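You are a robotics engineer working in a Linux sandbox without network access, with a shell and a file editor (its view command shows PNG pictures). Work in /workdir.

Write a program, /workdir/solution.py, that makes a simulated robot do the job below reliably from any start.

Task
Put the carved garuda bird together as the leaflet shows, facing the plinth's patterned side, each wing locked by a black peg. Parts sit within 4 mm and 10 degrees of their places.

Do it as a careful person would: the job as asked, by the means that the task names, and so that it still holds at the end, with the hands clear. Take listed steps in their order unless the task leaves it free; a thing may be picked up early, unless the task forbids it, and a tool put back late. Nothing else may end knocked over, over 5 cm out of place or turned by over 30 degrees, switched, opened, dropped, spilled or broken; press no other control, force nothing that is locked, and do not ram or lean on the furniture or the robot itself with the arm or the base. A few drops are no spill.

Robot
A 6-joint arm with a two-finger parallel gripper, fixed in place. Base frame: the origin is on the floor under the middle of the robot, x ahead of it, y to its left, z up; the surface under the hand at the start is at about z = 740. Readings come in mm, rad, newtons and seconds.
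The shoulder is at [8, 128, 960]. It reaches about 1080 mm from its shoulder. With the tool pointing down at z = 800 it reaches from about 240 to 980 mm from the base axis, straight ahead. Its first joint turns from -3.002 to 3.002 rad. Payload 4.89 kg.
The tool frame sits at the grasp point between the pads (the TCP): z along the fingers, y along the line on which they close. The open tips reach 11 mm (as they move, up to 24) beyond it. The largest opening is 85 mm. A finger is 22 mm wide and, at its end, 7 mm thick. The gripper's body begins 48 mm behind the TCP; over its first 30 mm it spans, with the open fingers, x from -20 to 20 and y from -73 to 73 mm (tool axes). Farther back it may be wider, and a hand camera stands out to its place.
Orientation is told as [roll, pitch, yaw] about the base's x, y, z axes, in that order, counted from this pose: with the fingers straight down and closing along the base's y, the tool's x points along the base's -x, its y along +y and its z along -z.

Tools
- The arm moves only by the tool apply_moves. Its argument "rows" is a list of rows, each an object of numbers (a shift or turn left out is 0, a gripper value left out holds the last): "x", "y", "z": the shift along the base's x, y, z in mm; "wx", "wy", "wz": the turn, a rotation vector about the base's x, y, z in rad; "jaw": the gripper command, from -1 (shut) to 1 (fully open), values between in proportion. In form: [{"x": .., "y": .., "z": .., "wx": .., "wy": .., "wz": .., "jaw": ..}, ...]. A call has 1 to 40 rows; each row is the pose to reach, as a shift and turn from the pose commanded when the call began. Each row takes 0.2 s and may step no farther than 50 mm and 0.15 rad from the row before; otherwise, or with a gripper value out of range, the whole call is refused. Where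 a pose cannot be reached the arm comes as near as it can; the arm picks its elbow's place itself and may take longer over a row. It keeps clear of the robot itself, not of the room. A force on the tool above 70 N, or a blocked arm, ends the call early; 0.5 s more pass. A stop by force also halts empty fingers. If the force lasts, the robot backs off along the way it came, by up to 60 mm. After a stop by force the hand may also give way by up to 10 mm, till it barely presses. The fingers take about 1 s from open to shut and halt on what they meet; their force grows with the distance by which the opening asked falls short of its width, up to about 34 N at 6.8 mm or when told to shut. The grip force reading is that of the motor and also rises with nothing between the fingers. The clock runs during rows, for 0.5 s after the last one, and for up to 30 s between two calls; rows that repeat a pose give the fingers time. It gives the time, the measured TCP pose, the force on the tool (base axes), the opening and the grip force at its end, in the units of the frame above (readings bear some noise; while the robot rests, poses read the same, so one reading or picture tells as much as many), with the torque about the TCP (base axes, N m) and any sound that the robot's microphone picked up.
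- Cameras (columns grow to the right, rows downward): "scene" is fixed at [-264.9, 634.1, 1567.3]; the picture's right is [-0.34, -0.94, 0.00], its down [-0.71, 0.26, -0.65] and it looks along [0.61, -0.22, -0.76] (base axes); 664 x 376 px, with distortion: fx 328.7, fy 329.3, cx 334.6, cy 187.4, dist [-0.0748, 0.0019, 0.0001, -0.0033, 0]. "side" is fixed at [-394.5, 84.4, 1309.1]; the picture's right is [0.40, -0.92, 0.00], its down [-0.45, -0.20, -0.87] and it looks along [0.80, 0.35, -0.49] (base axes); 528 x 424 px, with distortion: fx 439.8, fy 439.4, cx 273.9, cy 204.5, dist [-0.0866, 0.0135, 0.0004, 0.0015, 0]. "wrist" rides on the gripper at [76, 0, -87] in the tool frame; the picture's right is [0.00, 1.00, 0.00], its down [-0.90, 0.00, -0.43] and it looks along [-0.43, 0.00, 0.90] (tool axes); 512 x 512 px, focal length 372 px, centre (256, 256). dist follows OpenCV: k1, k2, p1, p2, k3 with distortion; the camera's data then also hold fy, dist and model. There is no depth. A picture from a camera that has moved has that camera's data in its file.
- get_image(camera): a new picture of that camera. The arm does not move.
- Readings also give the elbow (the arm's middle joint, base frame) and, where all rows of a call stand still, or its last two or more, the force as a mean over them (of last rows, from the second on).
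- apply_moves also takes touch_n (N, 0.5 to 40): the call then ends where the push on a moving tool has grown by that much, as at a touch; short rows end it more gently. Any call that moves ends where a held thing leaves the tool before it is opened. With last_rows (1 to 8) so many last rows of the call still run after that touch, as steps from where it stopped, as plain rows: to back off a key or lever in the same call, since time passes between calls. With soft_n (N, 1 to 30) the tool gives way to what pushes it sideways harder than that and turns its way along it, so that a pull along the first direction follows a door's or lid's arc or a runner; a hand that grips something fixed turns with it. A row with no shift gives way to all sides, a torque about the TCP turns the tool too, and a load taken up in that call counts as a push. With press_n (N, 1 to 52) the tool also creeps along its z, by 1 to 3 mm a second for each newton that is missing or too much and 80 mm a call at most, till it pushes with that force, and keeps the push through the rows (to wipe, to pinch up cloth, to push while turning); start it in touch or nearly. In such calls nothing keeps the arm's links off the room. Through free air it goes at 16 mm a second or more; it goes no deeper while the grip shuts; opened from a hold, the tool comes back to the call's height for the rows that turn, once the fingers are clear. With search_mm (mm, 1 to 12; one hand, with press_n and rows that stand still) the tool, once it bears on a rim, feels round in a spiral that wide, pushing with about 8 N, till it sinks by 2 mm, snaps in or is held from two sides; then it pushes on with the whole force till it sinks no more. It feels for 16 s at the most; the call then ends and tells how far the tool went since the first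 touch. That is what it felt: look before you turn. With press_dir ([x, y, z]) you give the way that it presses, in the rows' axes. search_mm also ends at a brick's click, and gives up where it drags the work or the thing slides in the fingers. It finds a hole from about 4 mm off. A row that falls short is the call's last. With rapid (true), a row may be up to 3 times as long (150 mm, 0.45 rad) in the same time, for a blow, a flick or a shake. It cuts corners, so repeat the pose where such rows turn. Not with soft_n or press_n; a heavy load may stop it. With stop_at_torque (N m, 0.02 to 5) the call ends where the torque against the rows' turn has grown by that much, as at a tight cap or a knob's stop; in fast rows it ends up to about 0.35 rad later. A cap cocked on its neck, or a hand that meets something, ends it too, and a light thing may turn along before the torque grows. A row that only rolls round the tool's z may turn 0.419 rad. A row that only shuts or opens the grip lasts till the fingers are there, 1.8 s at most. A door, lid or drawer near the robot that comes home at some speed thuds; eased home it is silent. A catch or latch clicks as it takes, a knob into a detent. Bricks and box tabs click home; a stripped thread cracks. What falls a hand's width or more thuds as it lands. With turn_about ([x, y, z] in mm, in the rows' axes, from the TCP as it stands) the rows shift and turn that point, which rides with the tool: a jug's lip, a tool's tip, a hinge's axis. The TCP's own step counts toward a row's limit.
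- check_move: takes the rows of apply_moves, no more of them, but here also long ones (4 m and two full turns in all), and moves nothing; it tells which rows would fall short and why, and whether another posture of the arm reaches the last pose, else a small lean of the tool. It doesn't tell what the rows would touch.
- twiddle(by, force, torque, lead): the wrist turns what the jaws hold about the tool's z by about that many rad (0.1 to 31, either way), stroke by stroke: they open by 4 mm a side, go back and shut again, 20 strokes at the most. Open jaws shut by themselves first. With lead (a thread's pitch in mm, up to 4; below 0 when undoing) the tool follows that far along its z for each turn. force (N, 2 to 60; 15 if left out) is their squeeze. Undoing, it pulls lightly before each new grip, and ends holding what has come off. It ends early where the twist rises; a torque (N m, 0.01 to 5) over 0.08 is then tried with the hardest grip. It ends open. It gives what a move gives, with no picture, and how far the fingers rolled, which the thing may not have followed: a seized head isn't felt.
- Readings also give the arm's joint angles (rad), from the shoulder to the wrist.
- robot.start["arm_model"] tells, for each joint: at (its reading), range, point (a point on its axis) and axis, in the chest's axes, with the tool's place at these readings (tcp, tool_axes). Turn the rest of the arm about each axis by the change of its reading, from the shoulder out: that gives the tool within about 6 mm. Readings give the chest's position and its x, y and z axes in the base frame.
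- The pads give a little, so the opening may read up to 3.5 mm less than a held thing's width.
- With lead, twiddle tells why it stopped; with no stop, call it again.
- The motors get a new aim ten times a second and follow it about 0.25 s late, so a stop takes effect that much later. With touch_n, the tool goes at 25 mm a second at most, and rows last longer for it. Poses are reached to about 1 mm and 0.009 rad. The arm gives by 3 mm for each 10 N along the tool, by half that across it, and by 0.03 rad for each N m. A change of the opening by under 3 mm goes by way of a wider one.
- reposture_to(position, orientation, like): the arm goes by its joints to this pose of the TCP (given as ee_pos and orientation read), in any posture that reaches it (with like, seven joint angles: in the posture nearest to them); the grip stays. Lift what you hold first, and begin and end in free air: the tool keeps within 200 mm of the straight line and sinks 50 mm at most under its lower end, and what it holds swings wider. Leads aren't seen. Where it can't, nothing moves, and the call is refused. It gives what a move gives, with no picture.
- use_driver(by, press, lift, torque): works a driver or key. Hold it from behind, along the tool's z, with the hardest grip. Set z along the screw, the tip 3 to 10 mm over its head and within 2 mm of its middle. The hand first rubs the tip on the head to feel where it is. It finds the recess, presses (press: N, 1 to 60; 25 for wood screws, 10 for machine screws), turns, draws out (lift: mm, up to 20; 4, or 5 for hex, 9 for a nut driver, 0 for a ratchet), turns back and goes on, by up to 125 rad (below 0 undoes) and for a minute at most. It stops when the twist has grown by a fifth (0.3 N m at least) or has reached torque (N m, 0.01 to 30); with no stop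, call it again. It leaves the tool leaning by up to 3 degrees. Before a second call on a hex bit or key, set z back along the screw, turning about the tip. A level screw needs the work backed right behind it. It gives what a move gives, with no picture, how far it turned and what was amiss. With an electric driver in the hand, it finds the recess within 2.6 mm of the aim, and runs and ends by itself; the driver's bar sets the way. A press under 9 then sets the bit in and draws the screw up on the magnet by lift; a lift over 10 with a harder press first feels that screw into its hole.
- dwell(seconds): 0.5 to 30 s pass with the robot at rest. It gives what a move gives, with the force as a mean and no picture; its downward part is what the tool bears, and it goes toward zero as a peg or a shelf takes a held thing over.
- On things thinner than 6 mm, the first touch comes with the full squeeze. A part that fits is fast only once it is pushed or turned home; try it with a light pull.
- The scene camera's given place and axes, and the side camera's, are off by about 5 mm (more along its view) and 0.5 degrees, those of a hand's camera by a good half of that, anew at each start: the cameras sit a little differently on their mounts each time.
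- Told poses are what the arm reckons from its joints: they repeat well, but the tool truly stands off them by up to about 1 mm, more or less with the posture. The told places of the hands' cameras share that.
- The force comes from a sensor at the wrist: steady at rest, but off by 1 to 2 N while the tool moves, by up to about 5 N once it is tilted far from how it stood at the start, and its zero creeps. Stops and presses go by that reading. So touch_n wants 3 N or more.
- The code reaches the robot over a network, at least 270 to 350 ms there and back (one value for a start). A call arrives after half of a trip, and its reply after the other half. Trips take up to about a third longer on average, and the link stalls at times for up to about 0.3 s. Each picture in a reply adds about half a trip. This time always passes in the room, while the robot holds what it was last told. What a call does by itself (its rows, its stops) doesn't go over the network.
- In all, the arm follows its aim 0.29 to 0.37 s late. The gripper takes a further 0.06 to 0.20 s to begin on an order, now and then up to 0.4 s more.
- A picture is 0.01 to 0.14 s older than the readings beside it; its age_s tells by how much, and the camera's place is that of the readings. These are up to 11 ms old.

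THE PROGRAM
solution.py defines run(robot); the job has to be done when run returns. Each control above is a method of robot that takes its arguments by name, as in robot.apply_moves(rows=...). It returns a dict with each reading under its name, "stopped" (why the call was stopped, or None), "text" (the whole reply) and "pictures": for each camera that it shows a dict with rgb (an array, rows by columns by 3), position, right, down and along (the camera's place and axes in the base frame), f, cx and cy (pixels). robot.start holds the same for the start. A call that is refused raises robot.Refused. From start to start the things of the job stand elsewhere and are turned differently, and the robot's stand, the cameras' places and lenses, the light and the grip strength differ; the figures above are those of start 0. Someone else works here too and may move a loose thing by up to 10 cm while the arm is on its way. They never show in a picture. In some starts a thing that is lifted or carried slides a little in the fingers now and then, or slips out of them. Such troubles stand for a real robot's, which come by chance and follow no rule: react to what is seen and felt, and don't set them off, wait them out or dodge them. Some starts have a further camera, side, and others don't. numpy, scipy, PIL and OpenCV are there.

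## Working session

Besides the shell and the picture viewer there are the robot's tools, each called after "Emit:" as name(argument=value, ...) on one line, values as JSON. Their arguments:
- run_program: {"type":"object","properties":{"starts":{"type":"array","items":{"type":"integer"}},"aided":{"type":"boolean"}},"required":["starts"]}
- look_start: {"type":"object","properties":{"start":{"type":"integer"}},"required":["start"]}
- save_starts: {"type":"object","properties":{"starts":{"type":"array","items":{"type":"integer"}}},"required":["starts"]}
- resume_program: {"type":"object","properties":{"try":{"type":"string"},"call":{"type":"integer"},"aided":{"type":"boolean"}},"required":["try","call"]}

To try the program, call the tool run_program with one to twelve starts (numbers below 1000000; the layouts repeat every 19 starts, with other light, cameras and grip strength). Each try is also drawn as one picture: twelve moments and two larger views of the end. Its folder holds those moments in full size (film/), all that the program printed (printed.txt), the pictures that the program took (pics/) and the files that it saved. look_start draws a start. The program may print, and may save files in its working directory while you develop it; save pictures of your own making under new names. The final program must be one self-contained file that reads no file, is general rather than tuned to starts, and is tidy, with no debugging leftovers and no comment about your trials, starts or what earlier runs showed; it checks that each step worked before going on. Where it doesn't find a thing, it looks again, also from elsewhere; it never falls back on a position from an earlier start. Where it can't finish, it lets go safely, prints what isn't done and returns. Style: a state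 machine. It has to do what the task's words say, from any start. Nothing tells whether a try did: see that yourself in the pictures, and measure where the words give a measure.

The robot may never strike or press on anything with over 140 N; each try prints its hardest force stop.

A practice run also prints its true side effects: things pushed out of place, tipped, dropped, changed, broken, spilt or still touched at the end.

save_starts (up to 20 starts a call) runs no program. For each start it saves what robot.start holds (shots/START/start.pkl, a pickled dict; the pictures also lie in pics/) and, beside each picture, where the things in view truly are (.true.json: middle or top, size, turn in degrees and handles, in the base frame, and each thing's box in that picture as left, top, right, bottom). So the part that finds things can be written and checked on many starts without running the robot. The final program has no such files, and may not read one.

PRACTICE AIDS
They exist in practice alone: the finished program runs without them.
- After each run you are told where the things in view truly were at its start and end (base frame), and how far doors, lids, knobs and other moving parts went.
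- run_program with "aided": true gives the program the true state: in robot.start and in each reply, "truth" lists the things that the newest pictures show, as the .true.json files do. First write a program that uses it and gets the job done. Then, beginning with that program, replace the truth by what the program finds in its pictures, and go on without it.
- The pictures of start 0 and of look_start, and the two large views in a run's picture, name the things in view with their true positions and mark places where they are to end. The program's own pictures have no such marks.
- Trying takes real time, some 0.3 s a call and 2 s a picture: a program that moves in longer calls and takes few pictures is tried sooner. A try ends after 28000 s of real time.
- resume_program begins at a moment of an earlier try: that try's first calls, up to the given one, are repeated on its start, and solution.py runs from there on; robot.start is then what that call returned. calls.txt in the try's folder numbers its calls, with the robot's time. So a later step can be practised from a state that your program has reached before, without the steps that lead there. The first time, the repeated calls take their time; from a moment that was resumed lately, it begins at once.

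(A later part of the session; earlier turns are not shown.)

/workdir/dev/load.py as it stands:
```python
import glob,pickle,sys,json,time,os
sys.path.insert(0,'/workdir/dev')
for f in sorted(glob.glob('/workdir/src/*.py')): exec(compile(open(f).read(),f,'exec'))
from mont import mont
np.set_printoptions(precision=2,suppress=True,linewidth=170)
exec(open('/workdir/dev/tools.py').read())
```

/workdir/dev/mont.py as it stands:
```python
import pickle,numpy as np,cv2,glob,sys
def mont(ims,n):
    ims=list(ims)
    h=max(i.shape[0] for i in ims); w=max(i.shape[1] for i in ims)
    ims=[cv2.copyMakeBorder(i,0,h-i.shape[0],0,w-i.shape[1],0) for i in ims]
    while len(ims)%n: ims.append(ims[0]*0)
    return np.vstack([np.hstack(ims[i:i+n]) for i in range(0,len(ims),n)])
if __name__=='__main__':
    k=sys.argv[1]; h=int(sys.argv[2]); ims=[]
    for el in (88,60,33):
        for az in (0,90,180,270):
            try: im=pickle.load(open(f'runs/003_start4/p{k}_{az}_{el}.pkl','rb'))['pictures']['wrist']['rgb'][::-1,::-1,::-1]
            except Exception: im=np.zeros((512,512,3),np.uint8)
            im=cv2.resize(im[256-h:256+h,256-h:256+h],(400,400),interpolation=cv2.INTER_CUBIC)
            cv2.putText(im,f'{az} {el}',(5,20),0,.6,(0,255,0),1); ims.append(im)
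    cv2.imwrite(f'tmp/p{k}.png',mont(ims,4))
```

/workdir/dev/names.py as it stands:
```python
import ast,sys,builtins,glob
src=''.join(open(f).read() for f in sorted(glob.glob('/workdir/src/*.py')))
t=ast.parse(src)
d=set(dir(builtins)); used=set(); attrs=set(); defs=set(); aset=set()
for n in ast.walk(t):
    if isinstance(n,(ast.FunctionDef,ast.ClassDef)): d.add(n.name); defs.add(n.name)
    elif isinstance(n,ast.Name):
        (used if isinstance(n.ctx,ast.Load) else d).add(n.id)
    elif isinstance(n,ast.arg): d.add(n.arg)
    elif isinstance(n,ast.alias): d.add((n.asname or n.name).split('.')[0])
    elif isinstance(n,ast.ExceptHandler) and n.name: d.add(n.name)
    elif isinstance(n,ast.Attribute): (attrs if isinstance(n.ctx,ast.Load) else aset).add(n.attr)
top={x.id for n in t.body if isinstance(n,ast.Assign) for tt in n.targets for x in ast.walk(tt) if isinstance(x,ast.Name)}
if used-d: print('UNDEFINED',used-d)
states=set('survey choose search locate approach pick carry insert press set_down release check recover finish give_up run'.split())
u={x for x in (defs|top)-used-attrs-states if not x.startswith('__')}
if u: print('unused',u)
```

```bash
cd /workdir && cat src/j_scene.py src/k_lookout.py
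```

```text
# ----------------------------------------------------------------------------
# What is known of the table and the things on it.
# ----------------------------------------------------------------------------

class TableMap:
    """Which cells of the table's plane have been seen, and which of them are table."""

    CELL = 10.0

    def __init__(self):
        steps = np.arange(-1200, 1201, self.CELL)
        self.cells = np.stack(np.meshgrid(BASE[0] + steps, BASE[1] + steps, [TABLE_Z]), -1)[:, :, 0]
        self.radius = np.linalg.norm((self.cells - BASE)[..., :2], axis=-1)
        self.seen, self.blue = np.zeros((2, *self.radius.shape))

    def add(self, view):
        """Enter a view; gives the mask of the cells that it shows."""
        index, seen = Canvas(view, []).shows(view.local(self.cells))
        seen &= np.linalg.norm(self.cells - view.eye, axis=-1) < 700
        self.seen += seen
        self.blue += seen * (view.suits(index, BLUE) > 0.7)
        return seen

    def top(self):
        """The mask of the table's top, as far as it is known."""
        blue = ndimage.binary_opening((self.blue > 0.3 * self.seen) & (self.radius > 170), iterations=2)
        labels, count = ndimage.label(ndimage.binary_dilation(blue, iterations=3))
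        if not count:
            raise Mishap('the table is not in view')
        blue &= labels == np.bincount(labels[blue]).argmax()
        corners = cv2.convexHull(cv2.findNonZero(blue.astype(np.uint8)))
        return cv2.fillConvexPoly(np.zeros(blue.shape, np.uint8), corners, 1) > 0

    def table(self):
        cells = self.cells[self.top()]
        return Thing('table', np.eye(4), Shape([Solid(np.vstack([cells, cells - 20 * EZ]), BLUE)]))

    def wanted_spots(self, seen_lately, here):
        """Spots from above which much more of the table would be seen, the best first."""
        top = self.top()
        beyond = ndimage.binary_dilation(top, iterations=15) & (self.seen == 0)
        wanted = (top * ramp(seen_lately, 2.4, 0) + beyond) * (self.radius < 1050)
        merit = ndimage.uniform_filter(wanted, 48)[::6, ::6].ravel()
        spots = self.cells[::6, ::6].reshape(-1, 3)
        order = np.argsort(-merit / (1500 + np.linalg.norm(spots - here, axis=1)))
        return spots[order[(merit[order] > 0.08) & (self.radius[::6, ::6].ravel()[order] > 420)]]


class Scene:
    """The table, the loose things on it, and the bird as far as it is built."""

    def __init__(self, start):
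        self.table, self.own_place = None, np.vstack([ring(480, 0, *BASE[:2]), ring(170, 0, *start[:2, 3])])
        self.loose, self.lost = [], []
        self.bird = {}

    def things(self, *but):
        return [thing for thing in (*self.bird.values(), *self.loose) if thing not in but]

    def open_floor(self):
        """The corners of the table and of the robot's own place; walls may stand anywhere beyond."""
        return np.vstack([self.table.vertices, self.own_place])

    def space(self, *but):
        return Space(self.open_floor(), self.things(*but))

    def backdrops(self, views, *but, also=()):
        return [Canvas(view, [self.table, *self.things(*but), *also]) for view in views]

    def places(self, around=None, reach=150.0, spacing=6.0):
        """A grid of points on the table, all of it or around a point."""
        top = self.table.shape.solids[0]
        axes = [np.arange(top.low[k], top.high[k], spacing) for k in (0, 1)]
        points = np.stack(np.meshgrid(*axes, [TABLE_Z - 10]), -1).reshape(-1, 3)
        if around is not None:
            points = points[np.linalg.norm((points - around)[:, :2], axis=1) < reach]
        return points[top.distance(points) < 0] + 10 * EZ

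    def handiness(self, part, spots):
        """How good some spots are for a part: in easy reach, and with room all round."""
        spots, edges = spots[:, :2], ConvexHull(self.table.vertices[:, :2]).equations
        others = np.vstack([thing.cloud for thing in self.things(part)])
        room = KDTree(others[others[:, 2] > TABLE_Z + 5, :2]).query(spots)[0]
        high = KDTree(others[others[:, 2] > min(TABLE_Z + 70, others[:, 2].max() - 1), :2]).query(spots)[0]
        margin = -(spots @ edges[:, :2].T + edges[:, 2]).max(1)
        return (np.minimum(np.minimum(room, 2 * margin - 60), part.shape.radius + 70)
                + np.minimum(high, 150) / 3 - np.abs(np.linalg.norm(spots - BASE[:2], axis=1) - 560) / 8)

    def free_spots(self, part, count=3):
        """Handy spots at which to set a part down."""
        spots = self.places(spacing=20.0)[:, :2]
        merit = self.handiness(part, spots) - np.linalg.norm(spots - part.centre[:2], axis=1) / 40
        chosen = []
        for _ in range(count):
            chosen.append(np.r_[spots[merit.argmax()], TABLE_Z])
            merit[np.linalg.norm(spots - chosen[-1][:2], axis=1) < 120] = -np.inf
        return chosen

    def missing(self, kinds):
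        known = collections.Counter(thing.kind for thing in self.things())
        return list((collections.Counter(kinds) - known).elements())

    def in_slots(self, kind, *but):
        """Parts of a kind as they would stand in those slots of the holders that seem empty."""
        parts = [Thing(kind, holder.pose @ upright((x, y, HEIGHT_IN_HOLDER[kind]), yaw))
                 for holder in self.loose for name, x, y, yaw in SLOTS.get(holder.kind, ()) if name == kind]
        return [part for part in parts
                if all(length(part.centre - other.centre) > 20 for other in self.things(*but))]

    def discover(self, kinds, views, around=None, reach=150.0):
        """Search the views for those of some things that are not yet known."""
        backdrops, places = self.backdrops(views), self.places(around, reach)
        perches = [thing.cloud[thing.cloud[:, 2] > thing.cloud[:, 2].max() - 3][::8]
                   for name, thing in self.bird.items() if name in ('plinth', 'body')]
        for kind in self.missing(kinds):
            thing = search(kind, backdrops, places if kind in FURNITURE else np.vstack([places, *perches]),
                           self.in_slots(kind))
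            if thing:
                backdrops = [backdrop.plus(thing) for backdrop in backdrops]
                if kind == 'plinth':
                    self.bird[kind] = thing
                else:
                    self.loose.append(thing)

    def add(self, place, thing):
        self.bird[place.name] = thing
        self.bird = {name: self.bird[name] for name in ('plinth', *PLACES) if name in self.bird}

    def remove(self, thing):
        self.loose = [other for other in self.loose if other is not thing]
        self.bird = {name: other for name, other in self.bird.items() if other is not thing}

    def lose(self, thing):
        self.remove(thing)
        self.lost.append(thing)

    def take_off(self, name):
        """Note that a part has come off the bird, with what sat on it."""
        self.lost.append(self.bird.pop(name))
        for place in PLACES.values():
            if place.parent == name and place.name in self.bird:
                self.take_off(place.name)

    def move(self, name, thing):
        """Note a new pose of a part of the bird; what sits on that part goes along."""
        motion = thing.pose @ inverse(self.bird[name].pose)
        self.bird[name] = thing
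        for child, part in self.bird.items():
            if child in PLACES and PLACES[child].parent == name:
                self.move(child, part.at(motion @ part.pose))

    def ideal(self, name):
        """Where a part sits if every joint is true."""
        if name == 'plinth':
            return self.bird[name].pose
        return self.ideal(PLACES[name].parent) @ PLACES[name].seat

    def seat(self, place, gap=0.0):
        return place.drawn_out(self.bird[place.parent].pose @ place.seat, gap)

    def goal(self, place):
        """Where a part is to go: into its parent as that stands, as true as the play allows."""
        seat = self.seat(place)
        error = turn_between(seat, self.ideal(place.name))
        error *= min(0.7, 1.5 * DEG / (length(error) + 1e-9))
        return turn(error, apply(place.drawn_out(seat, place.depth), place.tip)) @ seat

    def misfit(self, place, thing):
        return place.misfit(thing.pose, self.seat(place))

    def gap(self, place):
        return self.misfit(place, self.bird[place.name])[0]

    def is_home(self, place):
        if place.name not in self.bird:
            return False
        gap, beside, angle = self.misfit(place, self.bird[place.name])
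        return gap < (2.0 if place.kind == 'wing' else 1.5) and beside < 3 and angle < 8 * DEG


# ----------------------------------------------------------------------------
# Looking: the pictures that keep the scene true.
# ----------------------------------------------------------------------------

SURVEY_HEIGHT = TABLE_Z + 350
SURE_LIKENESS = 0.75
GOOD_LIKENESS = 0.65
SEATED_LIKENESS = 0.45
GONE_LIKENESS = 0.3

# How far each part may sit off its seat through the play in its joint, in mm and degrees.
PLAY = collections.defaultdict(lambda: ((0.25, 0.25, 0.2), (1.5, 1.5, 3)),
                               leg=((0.25, 0.25, 0.2), (0.5, 0.5, 3)),
                               body=((1.5, 1.5, 0.2), (0.5, 0.5, 2)),
                               wing=((0.7, 0.3, 0.3), (2, 2, 2)),
                               peg=((0.2, 0.2, 0.3), (0.7, 0.7, 0.1)))


def true_mount(plinth, backdrops):
    """Where the camera sits on the hand, judged by views of the plinth from all sides."""
    guess = Guess(plinth, (10, 10, 0.3), (0.1, 0.1, 5))
    spread = np.r_[guess.spread, 4, 4, 4, 0.01, 0.01, 0.01]
    change = np.zeros(12)
    for reach in (16, 10, 6, 4, 3, 2):
        thing, rates, measures = guess.moved(change[:6]), [], []
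        for backdrop in backdrops(CAMERA_MOUNT @ shift(*change[6:9]) @ turn(change[9:])):
            view, outline = backdrop.view, Outline(thing, backdrop, 5.0)
            rates.append(np.c_[outline.rates(thing.centre),
                               -outline.rates(view.eye) @ np.kron(np.eye(2), view.pose[:3, :3])])
            measures.append(evidence(outline, reach))
        change += robust_step(np.vstack(rates), *np.hstack(measures), reach / 3, change, spread)
    return CAMERA_MOUNT @ shift(*change[6:9]) @ turn(change[9:]), guess.moved(change[:6])


def hidden(point, eye, things):
    ray = point + unit(eye - point) * np.arange(9, length(eye - point), 2.0)[:, None]
    return any(thing.distance(ray, 1) < 0 for thing in things)


def in_sight(thing, backdrop, share=0.6):
    return backdrop.shows(backdrop.view.local(thing.cloud))[1].mean() > share


def nudged(thing, mm, degrees):
    """The guess that a thing rests as it did, but shifted and turned a little."""
    if thing.kind in FURNITURE:
        return standing(thing, mm, degrees)
    return Guess(thing, (mm, mm, mm / 8), (degrees / 8, degrees / 8, degrees))


def swayed(guess, shifts):
    """A guess, and the same shifted by each of some vectors."""
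    mm, degrees = guess.spread[:3], guess.spread[3:] / DEG
    return [guess] + [Guess(guess.thing.at(shift(*vector) @ guess.thing.pose), mm, degrees,
                            shift(*vector) @ guess.frame) for vector in shifts]


class Lookout:
    """Takes pictures with the hand's camera, and keeps the scene true to them."""

    def __init__(self, arm, scene):
        self.arm, self.scene = arm, scene
        self.chart = TableMap()

    def view_of(self, target, distance, elevation, space, screens=(), sides=(), apart=55):
        """A view of a point, from the nearest side that is well apart from some other sides."""
        options = []
        for azimuth, steeper, farther in itertools.product(np.arange(0, 360, 15) * DEG,
                                                           (0, 12, 25), (1, 1.3, 1.8)):
            tool = vantage(target, distance * farther, azimuth, (elevation + steeper) * DEG)
            if joints_for(tool) is not None:
                crowding = sum(max(0, apart - abs(wrap(azimuth - side)) / DEG) for side in sides)
                options.append((effort(self.arm.aim, tool) + steeper / 8 + 6 * farther + crowding / 6,
                                tool))
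        clear = (tool for _, tool in sorted(options, key=lambda option: option[0])
                 if space.reaches(tool)
                 and space.passes([tool], [hand_at(np.eye(4), WIDE_OPEN)], 20, space.floor)
                 and not hidden(target, apply(tool, CAMERA_MOUNT[:3, 3]), screens))
        for tool in itertools.islice(clear, 0, 16, 2):
            if self.arm.travel(tool, space, WIDE_OPEN):
                return self.arm.look()
        return None

    def views_of(self, target, distance, elevations, screens=(), shunned=(), apart=55):
        space, views = self.scene.space(), []
        for elevation in elevations:
            sides = [*shunned, *[np.arctan2(*view.pose[1::-1, 0]) - np.pi / 2 for view in views]]
            view = self.view_of(target, distance, elevation, space, screens, sides, apart)
            views += [view] if view else []
        if not views and not screens:
            raise Mishap('there is no room to look from')
        return views or self.views_of(target, distance, elevations, (), shunned, apart)

    def survey(self):
        """Views of the whole table from above everything that stands on it."""
        self.arm.follow(self.arm.eased(ascent(self.arm.aim, SURVEY_HEIGHT, 40)))
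        views, view, seen = [], self.arm.look(), 0
        while view and len(views) < 20:
            views.append(view)
            seen = seen + self.chart.add(view)
            self.scene.table = self.chart.table()
            space = Space(self.scene.open_floor(), [], SURVEY_HEIGHT - 65)
            spots = [spot for spot in self.chart.wanted_spots(seen, view.eye)
                     if all(unit(other.local(spot))[2] < 0.95 for other in views)]
            fresh = (self.view_of(spot, 450, 80, space) for spot in spots[:40:2])
            view = next(filter(None, fresh), None)
        return views

    def calibrate(self, views, others=()):
        """Measure the camera's place on the hand, and put the views right; gives the likeness."""
        def backdrops(mount):
            for view in (*views, *others):
                view.pose = view.tool @ mount
            return self.scene.backdrops(showing_plinth, plinth)

        plinth = self.scene.bird['plinth']
        showing_plinth = [view for view in views if view.index(view.project(plinth.centre))]
        self.arm.mount, fitted = true_mount(plinth, backdrops)
        corrected = backdrops(self.arm.mount)
        self.scene.bird['plinth'] = best_look_alike(fitted, corrected)
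        return likeness(self.scene.bird['plinth'], corrected)

    def review(self, views, *but):
        """Fit the loose things that are in sight anew, and note those that have gone."""
        scene = self.scene
        for thing in [thing for thing in scene.loose if thing not in but]:
            near = [view for view in views if view.index(view.project(thing.centre))
                    and length(view.eye - thing.centre) < 520]
            backdrops = [backdrop for backdrop in scene.backdrops(near[-4:], thing)
                         if in_sight(thing, backdrop)]
            if backdrops:
                fitted, merit = best_fit([nudged(thing, 4, 6)], backdrops)
                if merit > LEAST_LIKENESS:
                    thing.pose = fitted.pose
                elif merit < GONE_LIKENESS:
                    scene.lose(thing)

    def locate(self, part):
        """Measure a loose part from close by."""
        scene = self.scene
        views = self.views_of(part.centre, 140 + part.shape.radius, (38, 60, 38), scene.things(part))
        self.review(views, part)
        backdrops = scene.backdrops(views, part)
        hints = [hint for hint in scene.in_slots(part.kind, part) if length(hint.centre - part.centre) < 20]
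        fits = [best_look_alike(thing, backdrops)
                for thing in (part, rough_poses(part.kind, backdrops, part.centre)[0], *hints)]
        merits = [likeness(thing, backdrops) for thing in fits]
        if max(merits) < LEAST_LIKENESS:
            scene.lose(part)
            raise Mishap(f'the {part.kind} is not where it was')
        part.pose = fits[np.argmax(merits)].pose

    def search_near(self, point, elevations):
        """Look round a point of the table for whatever is missing."""
        views = self.views_of(np.r_[point[:2], TABLE_Z + 10], 330, elevations, apart=80)
        self.review(views)
        self.find_fitted(views)
        self.scene.discover(FURNITURE + PARTS, views, point, 260)

    def find_fitted(self, views):
        """See whether parts that are missing sit in their places after all."""
        scene = self.scene
        for name, place in PLACES.items():
            if name not in scene.bird and place.parent in scene.bird and place.kind in scene.missing(PARTS):
                seated, merit = self.find_seated(place, views)
                if merit > LEAST_LIKENESS:
                    scene.add(place, seated)

    def find_bird(self):
        """Find the plinth anew, with all that stands on it."""
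        scene, centre = self.scene, self.scene.bird['plinth'].centre
        views = self.views_of(centre, 400, (75, 55, 55))
        plinth = search('plinth', scene.backdrops(views, *scene.bird.values()), scene.places(centre))
        if not plinth:
            raise Mishap('the plinth is not to be seen')
        scene.move('plinth', plinth)

    def check_bird(self, target, fresh=None):
        """Measure how a freshly fitted part sits, and note which of the others have gone."""
        scene = self.scene
        for _ in range(2):
            frame = scene.bird['plinth'].pose
            screens = [thing for name, thing in scene.bird.items()
                       if thing.kind in ('wing', 'tail') and name != fresh]
            views = self.views_of(apply(frame, target), 200, (33, 42), screens,
                                  yaw_of(frame) + np.array([0, np.pi]))
            merits = self.track_bird(views)
            if merits['plinth'] > LEAST_LIKENESS:
                break
            self.find_bird()
        else:
            raise Mishap('the plinth is not where it was')
        for name, place in PLACES.items():
            thing = scene.bird.get(name)
            if not thing or (name != fresh and merits[name] > GONE_LIKENESS):
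                continue
            if any(in_sight(thing, backdrop, 0.2) for backdrop in scene.backdrops(views, thing)):
                scene.bird[name], merit = self.find_seated(place, views)
                if merit < SEATED_LIKENESS:
                    scene.take_off(name)
        self.review(views)

    def track_bird(self, views, also=(), sways=()):
        """Fit the plinth, then each part within the play of its joint; gives their likenesses."""
        scene, merits = self.scene, {}
        for name in scene.bird:
            thing = scene.bird[name]
            if name == 'plinth':
                guess = standing(thing, 3, 2)
            else:
                place = PLACES[name]
                seat = scene.seat(place, 0 if scene.is_home(place) else scene.gap(place))
                guess = Guess(thing.at(seat), *PLAY[thing.kind], seat)
            fitted, merits[name] = best_fit(swayed(guess, sways if name in ('plinth', 'body') else ()),
                                            scene.backdrops(views, thing, also=also))
            scene.move(name, fitted if merits[name] > GONE_LIKENESS else guess.thing)
        return merits

    def find_seated(self, place, views):
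        """The part in a place, however far in it is, and its likeness."""
        mm, degrees = PLAY[place.kind]
        seats = [self.scene.seat(place, gap) for gap in np.arange(0, place.depth, 4)]
        backdrops = self.scene.backdrops(views, self.scene.bird.get(place.name))
        seated, merit = best_fit([Guess(Thing(place.kind, seat), mm + 3 * np.abs(place.way),
                                        np.multiply(degrees, 2), seat) for seat in seats], backdrops)
        if SEATED_LIKENESS < merit < SURE_LIKENESS:
            # A part that only lies on its place can look much like one that is in it.
            lying = best_look_alike(rough_poses(place.kind, backdrops, seated.centre)[0], backdrops)
            if self.scene.misfit(place, lying)[2] > 15 * DEG and likeness(lying, backdrops) > merit + 0.08:
                return lying, 0.0
        return seated, merit

    def note_held(self, part, grasp):
        """See how a part sits in the fingers that have just shut on it."""
        backdrops = self.scene.backdrops([self.arm.look(touching=True)])
        pinch = pose(backdrops[0].view.tool[:3, :3], apply(part.pose, grasp.point))
        part = fit(Guess(part, (0.5, 0.7, 0.1), (0.3, 0.1, 2), pinch), backdrops)
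        self.arm.held = HeldPart(part, grasp.point, backdrops[0])
```

```bash
cd /workdir && cat dev/trace.py dev/build.sh dev/lg; W=200 dev/lg 025_start17 118 140 "." | head -80
```

```text
# ---- development trace ----
import sys, time, pickle, os, io, traceback, resource
np.set_printoptions(precision=2, suppress=True, linewidth=200)
cv2.setNumThreads(1)
exec(open('/workdir/dev/tools.py').read())
class Tap:
    def __init__(s, robot): s.r = robot; s.start = robot.start; s.Refused = robot.Refused; s.n = 0; s.truth = robot.start.get('truth'); s.clock = 0; s.pics = 0
    def __getattr__(s, name):
        def call(**kw):
            t = time.time()
            try: o = getattr(s.r, name)(**kw)
            except s.Refused as e:
                s.n += 1; print(f'    #{s.n} {name} REFUSED {e}'); raise
            s.n += 1; s.truth = o.get('truth') or s.truth; s.clock = o.get('clock', s.clock)
            if name == 'apply_moves':
                r = kw['rows'][-1]
                print(f"    #{s.n} move {len(kw['rows'])} {np.round([r[k] for k in 'xyz'],1)} j{r.get('jaw',9):.1f} t{kw.get('touch_n')} -> {o['ee_pos']} F{o['force']} w{o['width']} {o['stopped'] or ''}", *[f'{k}:{v}' for k, v in o.items() if k not in s.start and 'joints allow' not in k and k != 'mean force'])
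            elif name == 'get_image':
                s.pic = o['pictures'][kw['camera']]
            elif name == 'check_move':
                if 'would fall short' in o: 
                    import re; r = kw['rows'][int(re.search(r'row (\d+)', o['text'])[1]) - 1]; A = JOB.arm.aim
                    T = pose(turn([r['wx'], r['wy'], r['wz']])[:3, :3] @ A[:3, :3], A[:3, 3] + [r[k] for k in 'xyz'])
                    print(f'    #{s.n} check q', np.round(joints_for(T), 3).tolist(), o['text'][:200])
            else: print(f'    #{s.n} {name}', o['text'][:200].replace('\n', ' '))
            return o
        return call
def truth_near(kind, p):
    c = [t for t in (TAP.truth or []) if NAMES.get(t['name']) == kind]
    return min(c, key=lambda t: length(np.array(t['centre']) - p)) if c else None
def vs(thing):
    c = apply(thing.pose, TC[thing.kind]); t = truth_near(thing.kind, c)
    return show(thing) + (f" | err {np.round(c - t['centre'], 1)} tyaw {t['yaw']:.0f} ttilt {t['tilt']}" if t else '')
def wrap_fn(owner, name, after):
    f = owner[name] if isinstance(owner, dict) else getattr(owner, name)
    def g(*a, **k):
        t = time.process_time(); o = f(*a, **k); after(o, time.process_time() - t, *a, **k); return o
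    if isinstance(owner, dict): owner[name] = g
    else: setattr(owner, name, g)
def on_look(v, dt, arm, *a, **k):
    v.n = TAP.n; os.makedirs('v', exist_ok=True)
    p = dict(TAP.pic); p['rgb'] = cv2.imencode('.png', p['rgb'], [cv2.IMWRITE_PNG_COMPRESSION, 1])[1]
    dump(dict(pic=p, opening=arm.opening, mount=arm.mount, cast=np.median(arm.casts, axis=0), truth=TAP.truth, job=JOB), f'v/{TAP.n:04d}.pkl')
    print(f'    #{TAP.n} look eye {np.round(v.eye)}')
def on_like(o, dt, thing, B):
    if sys._getframe(2).f_code.co_name in ('<lambda>', 'best_fit'): return
    print(f'      like {o:.2f} [{sys._getframe(2).f_code.co_name}] {vs(thing)}')
def on_best(o, dt, G, *a, **k):
    print(f'      best {o[1]:.2f} [{sys._getframe(2).f_code.co_name} {len(G)}] {vs(o[0])}')
wrap_fn(globals(), 'best_fit', on_best)
def on_sight(o, dt, job, *a, **k):
    o = job.misfit(); pl = job.plan.place; H = job.arm.tool @ job.arm.held.pose; G = nearest_same(pl.kind, job.plan.goal, H)
    g0 = job.arm.held.first; h = job.arm.held.pose
    print(f'  sight {dt:.1f}s out {o[0] - pl.depth:.1f} gap {o[0]:.1f} tipoff {apply(inverse(G) @ H, pl.tip) - pl.tip} ang {o[2] / DEG:.1f} inhand {apply(h, job.plan.grasp.point) - apply(g0, job.plan.grasp.point)} {turn_between(g0, h) / DEG}')
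    for n in {'plinth', pl.parent}: print('      ', vs(job.scene.bird[n]))
def on_plans(o, dt, part, *a, **k):
    print(f'  plans {len(o)} {dt:.1f}s')
    for p in o[:1]:
        g = p.grasp; print(f'     {p.place and p.place.name} w{g.width} open {g.opening}/{p.opening} lift {g.lift} cost {g.cost:.1f} short {p.short} tcp {g.frame[:3, 3]} z {g.frame[:3, 2]} y {g.frame[:3, 1]} lean {np.arccos(-(part.pose @ g.frame)[2, 2] * .99999) / DEG:.0f}/{np.arccos(-(p.goal @ g.frame)[2, 2] * .99999) / DEG:.0f}')
def on_seated(o, dt, lk, place, *a, **k):
    o, mer = o
    if o: m = lk.scene.misfit(place, o); print(f'  SEATED {place.name} like {mer:.2f} gap {m[0]:.2f} beside {m[1]:.2f} ang {m[2] / DEG:.1f} {vs(o)}')
wrap_fn(Arm, 'look', on_look); wrap_fn(globals(), 'likeness', on_like); wrap_fn(Job, 'sight', on_sight)
wrap_fn(Lookout, 'find_seated', on_seated)
wrap_fn(HeldPart, '__init__', lambda o, dt, h, *a: setattr(h, 'first', h.pose))
wrap_fn(HeldPart, 'track', lambda o, dt, h, b: print(f'      held {o:.2f} {dt:.1f}s {vs(h.at(b.view.tool @ h.pose))}'))
for _n in ('fitting_plans', 'resting_plans'):
    if _n in globals(): wrap_fn(globals(), _n, on_plans)
def run(robot):
    global TAP, JOB
    out = sys.stdout; sys.stdout = open('log.txt', 'w', buffering=1)
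    TAP = Tap(robot); JOB = job = Job(TAP); state = State.SURVEY; t0 = time.time()
    if RESUME:
        d = undump(RESUME, TAP); JOB = job = d['job']; state = State[d['state']]; TAP.n = d['n']
    try:
        while state is not State.DONE:
            os.makedirs('s', exist_ok=True); dump(dict(job=job, state=state.name, n=TAP.n), f's/{TAP.n:04d}_{state.name}.pkl')
            print(f'== {state.name} {job.part and job.part.kind} #{TAP.n} clock {TAP.clock} cpu {time.process_time():.0f} real {time.time() - t0:.0f}')
            if eval(STOP): break
            last, state = state, job.step(state)
            if last.name in ('SURVEY', 'SEARCH', 'CALIBRATE', 'FINISH'):
                D = inverse(CAMERA_MOUNT) @ job.arm.mount; print('  mount', D[:3, 3], turn_between(np.eye(4), D) / DEG, 'missing', job.scene.missing(FURNITURE + PARTS))
                for t in job.scene.things(): print('   HAVE', vs(t))
    except Exception:
        traceback.print_exc(file=sys.stdout); print(traceback.format_exc().splitlines()[-1], file=out)
    msg = f'END {state.name} undone {[p.name for p in job.undone()]} clock {TAP.clock} cpu {time.process_time():.0f} real {time.time() - t0:.0f} MB {resource.getrusage(0).ru_maxrss // 1024}'
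    print(msg); print(msg, file=out); sys.stdout = out
#!/bin/bash
# usage: build.sh [STOP expr] [resume pickle]
cd /workdir
cat src/*.py > solution.py
python3 - "$1" "$2" >> solution.py <<'P'
import sys
print(f'\nSTOP = {sys.argv[1] or "False"!r}\nRESUME = {sys.argv[2] and "/workdir/"+sys.argv[2]!r}')
P
cat dev/trace.py >> solution.py
python3 dev/names.py; python3 -c "import solution" && echo built
#!/bin/bash
# lg run [from] [to] [pattern]
d=$(ls -d /workdir/runs/$1* | tail -1)
awk -v a=${2:-0} -v b=${3:-99999} '{ if (match($0,/#[0-9]+/)) n=substr($0,RSTART+1,RLENGTH-1)+0; if(n>=a && n<=b) print }' $d/log.txt | grep -E "${4:-.}" | sed 's/stopped in row/row/; s/the force on the tool changed.*/TOUCH/; s/  */ /g' | cut -c1-${W:-170}
 #118 look eye [222. 230. 933.]
 #120 move 14 [-24.5 -1.8 -3.1] j1.0 tNone -> [177.7, 306.9, 846.8] F[0.4, -1.4, 0.5] w85.3 
 #121 look eye [ 95. 260. 914.]
 best 0.81 [review 1] neck [233.7 387.7 768.5] yaw 136.6 tilt 0.1 | err [-0.3 -0.3 0.5] tyaw -170 ttilt 0
 best 0.80 [review 1] crest [168.2 460.7 773.6] yaw 160.2 tilt 0.2 | err [-0.8 0.7 0.6] tyaw -17 ttilt 0
 best 0.66 [review 1] peg [ 14.1 350.5 745.7] yaw 152.2 tilt 88.4 | err [-2.9 0.5 -0.3] tyaw -73 ttilt 90
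 best 0.54 [review 1] peg [-44.8 473.9 746.2] yaw -83.1 tilt 85.1 | err [-0.8 -0.1 1.2] tyaw -62 ttilt 83
 like 0.87 [locate] body [199.1 318.2 768. ] yaw 37.5 tilt 0.0 | err [ 0.1 -0.8 -0. ] tyaw 37 ttilt 0
 like 0.87 [locate] body [199.1 318.2 768. ] yaw 37.5 tilt 0.0 | err [ 0.1 -0.8 -0. ] tyaw 37 ttilt 0
== APPROACH body #121 clock 247.3 cpu 47 real 323
 plans 20 0.5s
 body w56 open 80/72 lift 25 cost 0.0 short 0 tcp [ 0. 0. 37.77] z [ 0. 0. -1.] y [-1. 0. 0.] lean 0/0
 #123 move 17 [ 21.4 12.4 -24.2] j0.9 tNone -> [199.2, 319.5, 822.4] F[-0.3, -0.2, 0.7] w79.9 
== PICK body #123 clock 254.9 cpu 47 real 328
 #124 look eye [242. 259. 912.]
 best 0.88 [pick 1] body [199.1 318. 768. ] yaw 37.4 tilt 0.0 | err [ 0.1 -1. -0. ] tyaw 37 ttilt 0
 #125 move 12 [ -0.1 -0.2 -44.9] j9.0 t6 -> [199.0, 319.3, 777.6] F[-0.7, -0.3, 0.5] w79.9 
 #126 move 1 [0. 0. 0.] j-1.0 tNone -> [199.0, 319.3, 777.9] F[-0.8, 0.2, 0.6] w56.2 
 #127 look eye [242. 259. 867.]
== CARRY body #127 clock 261.3 cpu 48 real 335
 #128 move 6 [ 0. 0. 25.] j9.0 tNone -> [199.0, 319.1, 802.9] F[-0.9, -0.9, -0.5] w56.2 
 #130 move 14 [172.8 134. 92.2] j9.0 tNone -> [329.0, 420.4, 902.4] F[-0.1, 0.7, -1.0] w0.0 row 12: the held thing left the tool; the commanded pose is now the measured one heard:thud, thud, thud stop
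CARRY: the body slipped out of the fingers
== RECOVER body #130 clock 267.6 cpu 48 real 341
 #131 move 6 [ 0. 0.3 30. ] j9.0 t15 -> [328.3, 419.8, 932.8] F[-0.5, -0.2, -0.3] w0.0 
== CHECK body #131 clock 269.8 cpu 48 real 342
 #133 move 9 [ 27.9 -22.8 -17.8] j1.0 tNone -> [355.8, 397.2, 915.0] F[1.3, -0.6, 0.1] w85.3 
 #134 look eye [326. 291. 952.]
 #136 move 9 [38. 16.9 7.8] j1.0 tNone -> [393.1, 414.1, 922.7] F[0.3, 0.3, -1.0] w85.3 
 #137 look eye [443. 324. 977.]
 best 0.79 [track_bird 1] plinth [370.3 446.1 754. ] yaw -9.1 tilt 0.0 | err [ 0.3 0.1 -0. ] tyaw -9 ttilt 0
 best 0.82 [track_bird 1] leg [384.8 444.1 791.6] yaw -8.8 tilt 0.4 | err [-0.2 0.1 0.6] tyaw -9 ttilt 0
 best 0.81 [track_bird 1] leg [355.6 448.6 791.5] yaw -8.3 tilt 0.1 | err [-0.4 -0.4 0.5] tyaw -10 ttilt 0
 best 0.05 [track_bird 1] body [371.3 452.9 850.7] yaw -11.9 tilt 0.0 | err [132.3 187.9 822.7] tyaw -76 ttilt 90
 best 0.08 [find_seated 4] body [371.7 454.1 858. ] yaw -7.1 tilt 0.6 | err [132.7 189.1 830. ] tyaw -76 ttilt 90
 SEATED body like 0.08 gap 12.27 beside 1.89 ang 2.1 body [371.7 454.1 858. ] yaw -7.1 tilt 0.6 | err [132.7 189.1 830. ] tyaw -76 ttilt 90
 best 0.87 [review 1] leg holder [109.1 523.5 751. ] yaw -17.3 tilt 0.0 | err [-0.9 0.5 -0. ] tyaw -17 ttilt 0
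 best 0.84 [review 1] leaflet [449.3 685.9 872.5] yaw -16.0 tilt 0.0 | err [ 8.3 5.9 -0.5] tyaw -16 ttilt 0
 best 0.09 [review 1] neck [231.8 385.7 768.6] yaw 137.0 tilt 0.1 | err [ 10.8 -28.3 16.6] tyaw 129 ttilt 97
 best 0.72 [review 1] crest [168.6 459.1 773.6] yaw 161.5 tilt 0.2 | err [-0.4 -0.9 0.6] tyaw -17 ttilt 0
== CHOOSE body #137 clock 276.7 cpu 49 real 350
== SEARCH body #137 clock 276.7 cpu 49 real 350
 #139 move 6 [-127.4 -58. 43.5] j1.0 tNone -> [266.1, 355.6, 966.7] F[-0.2, -0.4, 0.2] w85.3 
 #140 look eye [ 311. 308. 1062.]
```

```bash
cd /workdir && ls runs/025_start17 runs/025_start17/film; rm -rf runs/018_* runs/019_* runs/020_*
```

```text
runs/025_start17:
calls.txt
film
film.png
log.txt
pics
printed.txt
s
solution.py
v

runs/025_start17/film:
00_0s.png
01_28s.png
02_52s.png
03_116s.png
04_149s.png
05_188s.png
06_238s.png
07_301s.png
08_381s.png
09_527s.png
10_650s.png
11_777s.png
```

View /workdir/runs/025_start17/film/06_238s.png

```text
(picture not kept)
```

```bash
cd /workdir && cat dev/t18.py; python3 dev/t18.py 025_start17 121; grep -h "left the tool" runs/02[1-5]*/log.txt | sed 's/; the commanded pose is now the measured one//' | cut -c1-200
```

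```text
exec(open('/workdir/dev/load.py').read())
# top view of the believed scene + plan statistics: t18.py run n [run n ...]
def topview(j,size=520,half=330,c=None):
    im=np.full((size,size,3),255,np.uint8); c=j.part.centre if c is None else c; z=size/2/half
    px=lambda p:np.round((p[:,:2]-c[:2])*(z,-z)+size/2).astype(np.int32)
    cv2.polylines(im,[cv2.convexHull(px(j.scene.table.vertices))],True,(255,0,0))
    for t in j.scene.things():
        for s in t.shape.solids: cv2.polylines(im,[cv2.convexHull(px(apply(t.pose,s.vertices)))],True,(0,0,255) if t is j.part else (0,0,0))
    return im
if __name__=='__main__':
  ims=[]
  for r,n in zip(sys.argv[1::2],sys.argv[2::2]):
    n=int(n); j=gets(r,n); sp=j.scene.space(j.part); G=grasps_of(j.part); T=[g for g in G if takes(j.part,g,sp)]
    print(r,show(j.part),len(G),'reach',sum(sp.reaches(j.part.pose@g.frame) for g in G),'clear',sum(sp.clearance(hand_at(j.part.pose@g.frame,g.width))>.6 for g in G),'takes',len(T))
    ims+=[topview(j),overlay(getv(r,max(k for k in vnums(r) if k<=n-2)),[j.scene.table]+j.scene.things(),256,520)]
  cv2.imwrite('/workdir/tmp/r.png',mont([cv2.resize(i,(400,400),interpolation=cv2.INTER_AREA) for i in ims],4))
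025_start17 body [199.1 318.2 768. ] yaw 37.5 tilt 0.0 374 reach 343 clear 350 takes 324
    #287 move 21 [-46.7 -97.9  -1.3] j9.0 tNone -> [-78.7, 638.8, 794.3] F[0.0, 0.1, 0.8] w0.0 stopped in row 1: the held thing left the tool stopped in row 1:the held thing left the tool; the command
    #438 move 9 [  2.5   4.  -40. ] j9.0 tNone -> [-101.4, 656.8, 813.9] F[-0.3, 0.0, 0.5] w0.0 stopped in row 9: the held thing left the tool stopped in row 9:the held thing left the tool; the comman
<run_path>.Mishap: stopped in row 9: the held thing left the tool
    #131 move 23 [118.7 142.4  92.4] j9.0 tNone -> [342.1, 406.2, 838.1] F[-0.8, -0.4, 1.4] w2.9 stopped in row 3: the held thing left the tool stopped in row 3:the held thing left the tool; the comma
    #236 move 23 [-200.9 -107.3   -0.7] j9.0 tNone -> [52.0, 550.3, 892.6] F[-1.3, -0.1, -1.1] w0.0 stopped in row 19: the held thing left the tool stopped in row 19:the held thing left the tool; the 
    #130 move 14 [172.8 134.   92.2] j9.0 tNone -> [329.0, 420.4, 902.4] F[-0.1, 0.7, -1.0] w0.0 stopped in row 12: the held thing left the tool heard:thud, thud, thud stopped in row 12:the held thing
    #162 move 35 [-164.7   88.3   69.2] j9.0 tNone -> [643.0, 473.8, 909.4] F[-0.1, 0.5, 0.5] w0.0 stopped in row 14: the held thing left the tool heard:thud stopped in row 14:the held thing left the 
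    #187 move 6 [ 12.  -16.9  21.7] j9.0 t15 -> [751.8, 519.5, 774.7] F[3.4, -0.4, -2.3] w8.8 stopped in row 5: the held thing left the tool stopped in row 5:the held thing left the tool; the commande
    #219 move 6 [ 12.5 -16.5  21.7] j9.0 t15 -> [744.9, 524.8, 777.1] F[3.2, -0.4, -1.8] w0.0 stopped in row 5: the held thing left the tool stopped in row 5:the held thing left the tool; the commande
    #234 move 6 [ 12.7 -16.4  21.7] j9.0 t15 -> [742.0, 527.3, 775.9] F[2.6, -0.2, -2.3] w0.0 stopped in row 5: the held thing left the tool stopped in row 5:the held thing left the tool; the commande
    #250 move 6 [ 0.  0. 25.] j9.0 tNone -> [732.1, 538.9, 774.9] F[3.2, -0.6, -2.2] w0.0 stopped in row 4: the held thing left the tool stopped in row 4:the held thing left the tool; the commanded po
    #275 move 6 [ 12.3 -16.8  21.6] j9.0 t15 -> [735.2, 538.2, 775.9] F[3.2, -0.8, -2.0] w0.0 stopped in row 5: the held thing left the tool stopped in row 5:the held thing left the tool; the commande
    #290 move 6 [ 11.6 -17.2  21.6] j9.0 t15 -> [731.0, 536.4, 775.5] F[3.3, -0.3, -2.9] w0.0 stopped in row 5: the held thing left the tool stopped in row 5:the held thing left the tool; the commande
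    #305 move 6 [ 10.8 -17.7  21.7] j9.0 t15 -> [725.0, 537.1, 775.7] F[2.6, -0.6, -1.8] w0.0 stopped in row 5: the held thing left the tool stopped in row 5:the held thing left the tool; the commande
    #96 move 24 [205.3 115.8  28.1] j9.0 tNone -> [261.3, 431.4, 932.9] F[0.5, -1.0, 1.8] w0.0 stopped in row 8: the held thing left the tool stopped in row 8:the held thing left the tool; the command
    #413 move 17 [-226.8  158.   121.3] j9.0 tNone -> [491.4, 513.2, 988.7] F[-1.4, -0.2, 0.8] w0.0 stopped in row 14: the held thing left the tool heard:thud stopped in row 14:the held thing left the
    #255 move 23 [-131.9  176.     2.8] j9.0 tNone -> [95.4, 445.7, 889.1] F[1.4, 0.3, 0.6] w36.1 stopped in row 11: the held thing left the tool heard:thud stopped in row 11:the held thing left the t
    #225 move 6 [-3.5 -9.7 28.2] j9.0 t15 -> [-110.9, 648.2, 774.9] F[0.3, 0.3, 1.0] w0.0 stopped in row 3: the held thing left the tool stopped in row 3:the held thing left the tool; the commanded po
```

```bash
cd /workdir && W=220 dev/lg 025_start18 176 252 "^==|^[A-Z_]+:|held|lean|move|Error|plans|pick|locate" | head -90
```

```text
 #177 move 11 [ 50.1 -21.5 17.1] j1.0 tNone -> [730.6, 543.5, 851.3] F[0.0, 0.1, 0.8] w85.2 
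 #180 move 12 [ 44.1 -33. -16.8] j1.0 tNone -> [774.9, 509.6, 834.8] F[2.1, -0.5, -1.1] w85.2 
 like 0.83 [locate] wing [743.2 564.7 745.1] yaw 144.1 tilt 90.2 | err [ 1.2 -0.3 0.1] tyaw 145 ttilt 90
 like 0.83 [locate] wing [743.2 564.7 745.1] yaw 144.1 tilt 90.1 | err [ 1.2 -0.3 0.1] tyaw 145 ttilt 90
== APPROACH wing #181 clock 375.4 cpu 56 real 431
 plans 0 0.1s
 plans 6 0.3s
 None w48 open 72/64 lift 25 cost 5.5 short 0.0 tcp [25.76 18.06 4.38] z [ 0. -1. 0.] y [ 0.34 0. -0.94] lean 1/2
 plans 0 0.1s
 plans 0 0.1s
 plans 0 0.1s
 plans 0 0.1s
 plans 1 0.1s
 right wing w7 open 31/23 lift 25 cost 0.2 short 0 tcp [42.68 0. 23.21] z [ 0.5 0. -0.87] y [0. 1. 0.] lean 19/30
 #183 move 26 [ -9.5 -8.9 -35.7] j0.7 tNone -> [765.3, 501.2, 799.6] F[3.1, -0.7, -2.5] w72.5 
== PICK wing #183 clock 383.9 cpu 57 real 436
 best 0.82 [pick 1] wing [743. 564.5 745.1] yaw 144.2 tilt 90.2 | err [ 1. -0.5 0.1] tyaw 145 ttilt 90
 #185 move 12 [-18.3 25.4 -32.8] j9.0 t6 -> [746.9, 526.7, 766.2] F[3.8, -0.5, -2.3] w72.5 
 #186 move 1 [0. 0. 0.] j-1.0 tNone -> [748.2, 525.8, 769.6] F[2.9, -2.6, 3.9] w42.8 
PICK: the arm fell short of its aim
== RECOVER wing #186 clock 390.6 cpu 57 real 441
 #187 move 6 [ 12. -16.9 21.7] j9.0 t15 -> [751.8, 519.5, 774.7] F[3.4, -0.4, -2.3] w8.8 row 5: the held thing left the tool; the commanded pose is now the measured one stopped in row 5:the held thing left the tool; the 
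== CHOOSE wing #187 clock 392.3 cpu 57 real 442
== LOCATE wing #187 clock 392.3 cpu 57 real 442
 #189 move 27 [22.4 -9.4 59.3] j1.0 tNone -> [774.0, 510.5, 834.3] F[1.7, 0.3, -1.3] w85.2 
 #192 move 12 [-43.5 32.5 16.8] j1.0 tNone -> [730.3, 543.3, 851.0] F[0.2, 0.6, 0.2] w85.2 
 #195 move 11 [-50.2 21.3 -17. ] j1.0 tNone -> [680.0, 565.0, 834.3] F[-2.1, 0.0, 1.4] w85.2 
 like 0.83 [locate] wing [739.9 568.7 745.2] yaw 145.4 tilt 90.3 | err [ 0.9 -0.3 0.2] tyaw 146 ttilt 90
 like 0.83 [locate] wing [739.9 568.6 745.2] yaw 145.4 tilt 90.3 | err [ 0.9 -0.4 0.2] tyaw 146 ttilt 90
== APPROACH wing #196 clock 408.2 cpu 58 real 454
 plans 0 0.1s
 plans 6 0.4s
 None w48 open 72/64 lift 25 cost 5.5 short 0.0 tcp [25.76 18.06 4.38] z [ 0. -1. 0.] y [ 0.34 0. -0.94] lean 1/2
 plans 0 0.1s
 plans 0 0.1s
 plans 0 0.1s
 plans 0 0.1s
 plans 1 0.1s
 right wing w7 open 31/23 lift 25 cost 0.2 short 0 tcp [42.68 0. 23.21] z [ 0.5 0. -0.87] y [0. 1. 0.] lean 19/30
 #198 move 19 [ 83.2 -59.1 -34.8] j0.7 tNone -> [763.6, 505.3, 799.2] F[2.8, -0.5, -2.1] w72.0 
== PICK wing #198 clock 415.6 cpu 59 real 459
 best 0.84 [pick 1] wing [739.7 568.6 745.2] yaw 145.5 tilt 90.3 | err [ 0.7 -0.4 0.2] tyaw 146 ttilt 90
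 #200 move 12 [-18.8 25.1 -32.7] j9.0 t6 -> [744.3, 530.2, 766.6] F[2.8, -0.5, -1.9] w72.0 
 #201 move 1 [0. 0. 0.] j-1.0 tNone -> [745.6, 529.7, 769.4] F[2.8, -2.3, 3.8] w43.2 
 #202 move 1 [ 0.9 -0.9 2.7] j9.0 t20 -> [746.7, 528.5, 771.7] F[2.6, -1.9, 3.9] w39.5 
 #203 move 1 [0. 0. 0.] j0.7 tNone -> [747.4, 527.5, 773.3] F[2.8, -0.2, -2.4] w72.0 
PICK: the arm fell short of its aim
== RECOVER wing #203 clock 426.8 cpu 59 real 465
 #204 move 6 [ 12.3 -16.8 21.6] j9.0 t15 -> [757.5, 512.8, 791.0] F[2.3, -0.7, -2.2] w72.0 
== CHOOSE wing #204 clock 429.2 cpu 59 real 466
== LOCATE wing #204 clock 429.2 cpu 59 real 467
 #206 move 26 [13.1 1.2 43.1] j1.0 tNone -> [771.1, 514.1, 834.3] F[1.2, 0.0, -1.1] w85.2 
 #209 move 12 [-44. 32.8 17.1] j1.0 tNone -> [726.6, 546.7, 851.1] F[-0.4, 0.4, -0.1] w85.2 
 #212 move 11 [-50. 21.7 -17. ] j1.0 tNone -> [676.3, 568.2, 834.1] F[-2.0, 1.0, 1.5] w85.2 
 like 0.82 [locate] wing [734. 571.8 744.9] yaw 146.0 tilt 90.4 | err [ 2. -0.2 -0.1] tyaw 147 ttilt 90
 like 0.83 [locate] wing [734. 571.8 744.9] yaw 146.0 tilt 90.3 | err [ 2. -0.2 -0.1] tyaw 147 ttilt 90
== APPROACH wing #213 clock 444.9 cpu 60 real 478
 plans 0 0.1s
 plans 8 0.4s
 None w48 open 72/64 lift 25 cost 5.5 short 0.0 tcp [25.76 18.06 4.38] z [ 0. -1. 0.] y [ 0.34 0. -0.94] lean 1/2
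 plans 0 0.1s
 plans 0 0.1s
 plans 0 0.1s
 plans 0 0.1s
 plans 1 0.1s
 right wing w7 open 31/23 lift 25 cost 0.2 short 0 tcp [42.68 0. 23.21] z [ 0.5 0. -0.87] y [0. 1. 0.] lean 19/30
 #215 move 19 [ 81.6 -59.5 -35.1] j0.7 tNone -> [758.8, 508.8, 798.6] F[3.2, -0.3, -1.8] w72.0 
== PICK wing #215 clock 452.6 cpu 61 real 484
 best 0.82 [pick 1] wing [733.6 571.5 744.9] yaw 146.0 tilt 90.3 | err [ 1.6 -0.5 -0.1] tyaw 147 ttilt 90
 #217 move 12 [-19.5 24.6 -32.6] j9.0 t6 -> [738.5, 533.5, 766.1] F[3.3, -0.4, -2.3] w72.0 
 #218 move 1 [0. 0. 0.] j-1.0 tNone -> [739.6, 532.9, 769.5] F[3.2, -2.2, 4.0] w43.5 
PICK: the arm fell short of its aim
== RECOVER wing #218 clock 459.2 cpu 61 real 488
 #219 move 6 [ 12.5 -16.5 21.7] j9.0 t15 -> [744.9, 524.8, 777.1] F[3.2, -0.4, -1.8] w0.0 row 5: the held thing left the tool; the commanded pose is now the measured one stopped in row 5:the held thing left the tool; the
== CHOOSE wing #219 clock 461.2 cpu 61 real 489
== LOCATE wing #219 clock 461.2 cpu 61 real 489
 #221 move 26 [20. -7.9 56.6] j1.0 tNone -> [765.8, 516.9, 833.3] F[1.8, 0.2, -1.3] w84.8 
 #224 move 12 [-44.4 32.7 17.4] j1.0 tNone -> [721.0, 549.4, 851.6] F[0.1, 0.0, 0.9] w84.8 
 #227 move 11 [-50.2 21.6 -17.5] j1.0 tNone -> [670.7, 570.9, 834.1] F[-1.9, 0.6, 1.4] w84.8 
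 like 0.83 [locate] wing [731.1 574. 745. ] yaw 146.6 tilt 90.3 | err [ 2.1 -1. 0. ] tyaw 147 ttilt 90
 like 0.83 [locate] wing [731.1 573.9 745. ] yaw 146.6 tilt 90.3 | err [ 2.1 -1.1 0. ] tyaw 147 ttilt 90
== APPROACH wing #228 clock 476.9 cpu 62 real 500
 plans 0 0.1s
 plans 8 0.4s
 None w48 open 72/64 lift 25 cost 5.5 short 0.0 tcp [25.76 18.06 4.38] z [ 0. -1. 0.] y [ 0.34 0. -0.94] lean 1/2
 plans 0 0.1s
 plans 0 0.1s
 plans 0 0.1s
 plans 0 0.1s
 plans 1 0.1s
```

```bash
cd /workdir && cat dev/ov.py dev/oz.py dev/load.py; python3 dev/ov.py 025_start18 512 256 175-184
```

```text
exec(open('/workdir/dev/load.py').read())
# ov.py run size half  n1 n2 ...   (overlay of the belief just before each picture; half<0: no overlay)
r=sys.argv[1]; size=int(sys.argv[2]); h=int(sys.argv[3]); ims=[]
ns=[]
for a in sys.argv[4:]:
    if '-' in a: lo,hi=map(int,a.split('-')); ns+=[n for n in vnums(r) if lo<=n<=hi]
    else: ns.append(int(a))
for n in ns:
    v=getv(r,n); j=v.job; th=j.scene.things(); c=None
    if j.arm.held: th.append(j.arm.held.at(v.tool@j.arm.held.pose))
    if abs(h)<256 and j.arm.held: c=v.project(apply(th[-1].pose,j.plan.place.tip if j.plan.place else (0,0,0)))
    if j.scene.table: th=[j.scene.table]+th
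    im=overlay(v,th if h>0 else [],abs(h),size,c); cv2.putText(im,str(n),(5,20),0,.6,(0,0,255),2); ims.append(im)
cv2.imwrite('/workdir/tmp/r.png',mont(ims,min(len(ims),max(1,1600//size))))
exec(open('/workdir/dev/load.py').read())
# oz.py run size half name n1 n2 ... (belief AFTER the pictures, centred on bird part / loose kind)
r=sys.argv[1]; size=int(sys.argv[2]); h=int(sys.argv[3]); name=sys.argv[4]; ims=[]; ns=[]
for a in sys.argv[5:]:
    if '-' in a: lo,hi=map(int,a.split('-')); ns+=[n for n in vnums(r) if lo<=n<=hi]
    else: ns.append(int(a))
j=gets(r,ns[-1]); th=[j.scene.table]+j.scene.things()
c=np.array(eval(name),float) if name[0] in '([' else (j.scene.bird.get(name) or j.part).centre
for n in ns:
    v=getv(r,n)
    for t in ([th] if h>0 else [[],th]):
        im=overlay(v,t,abs(h),size,v.project(c) if abs(h)<256 else None); cv2.putText(im,str(n),(5,20),0,.6,(0,0,255),2); ims.append(im)
cv2.imwrite('/workdir/tmp/r.png',mont(ims,min(len(ims),max(1,1600//size))))
import glob,pickle,sys,json,time,os
sys.path.insert(0,'/workdir/dev')
for f in sorted(glob.glob('/workdir/src/*.py')): exec(compile(open(f).read(),f,'exec'))
from mont import mont
np.set_printoptions(precision=2,suppress=True,linewidth=170)
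exec(open('/workdir/dev/tools.py').read())
```

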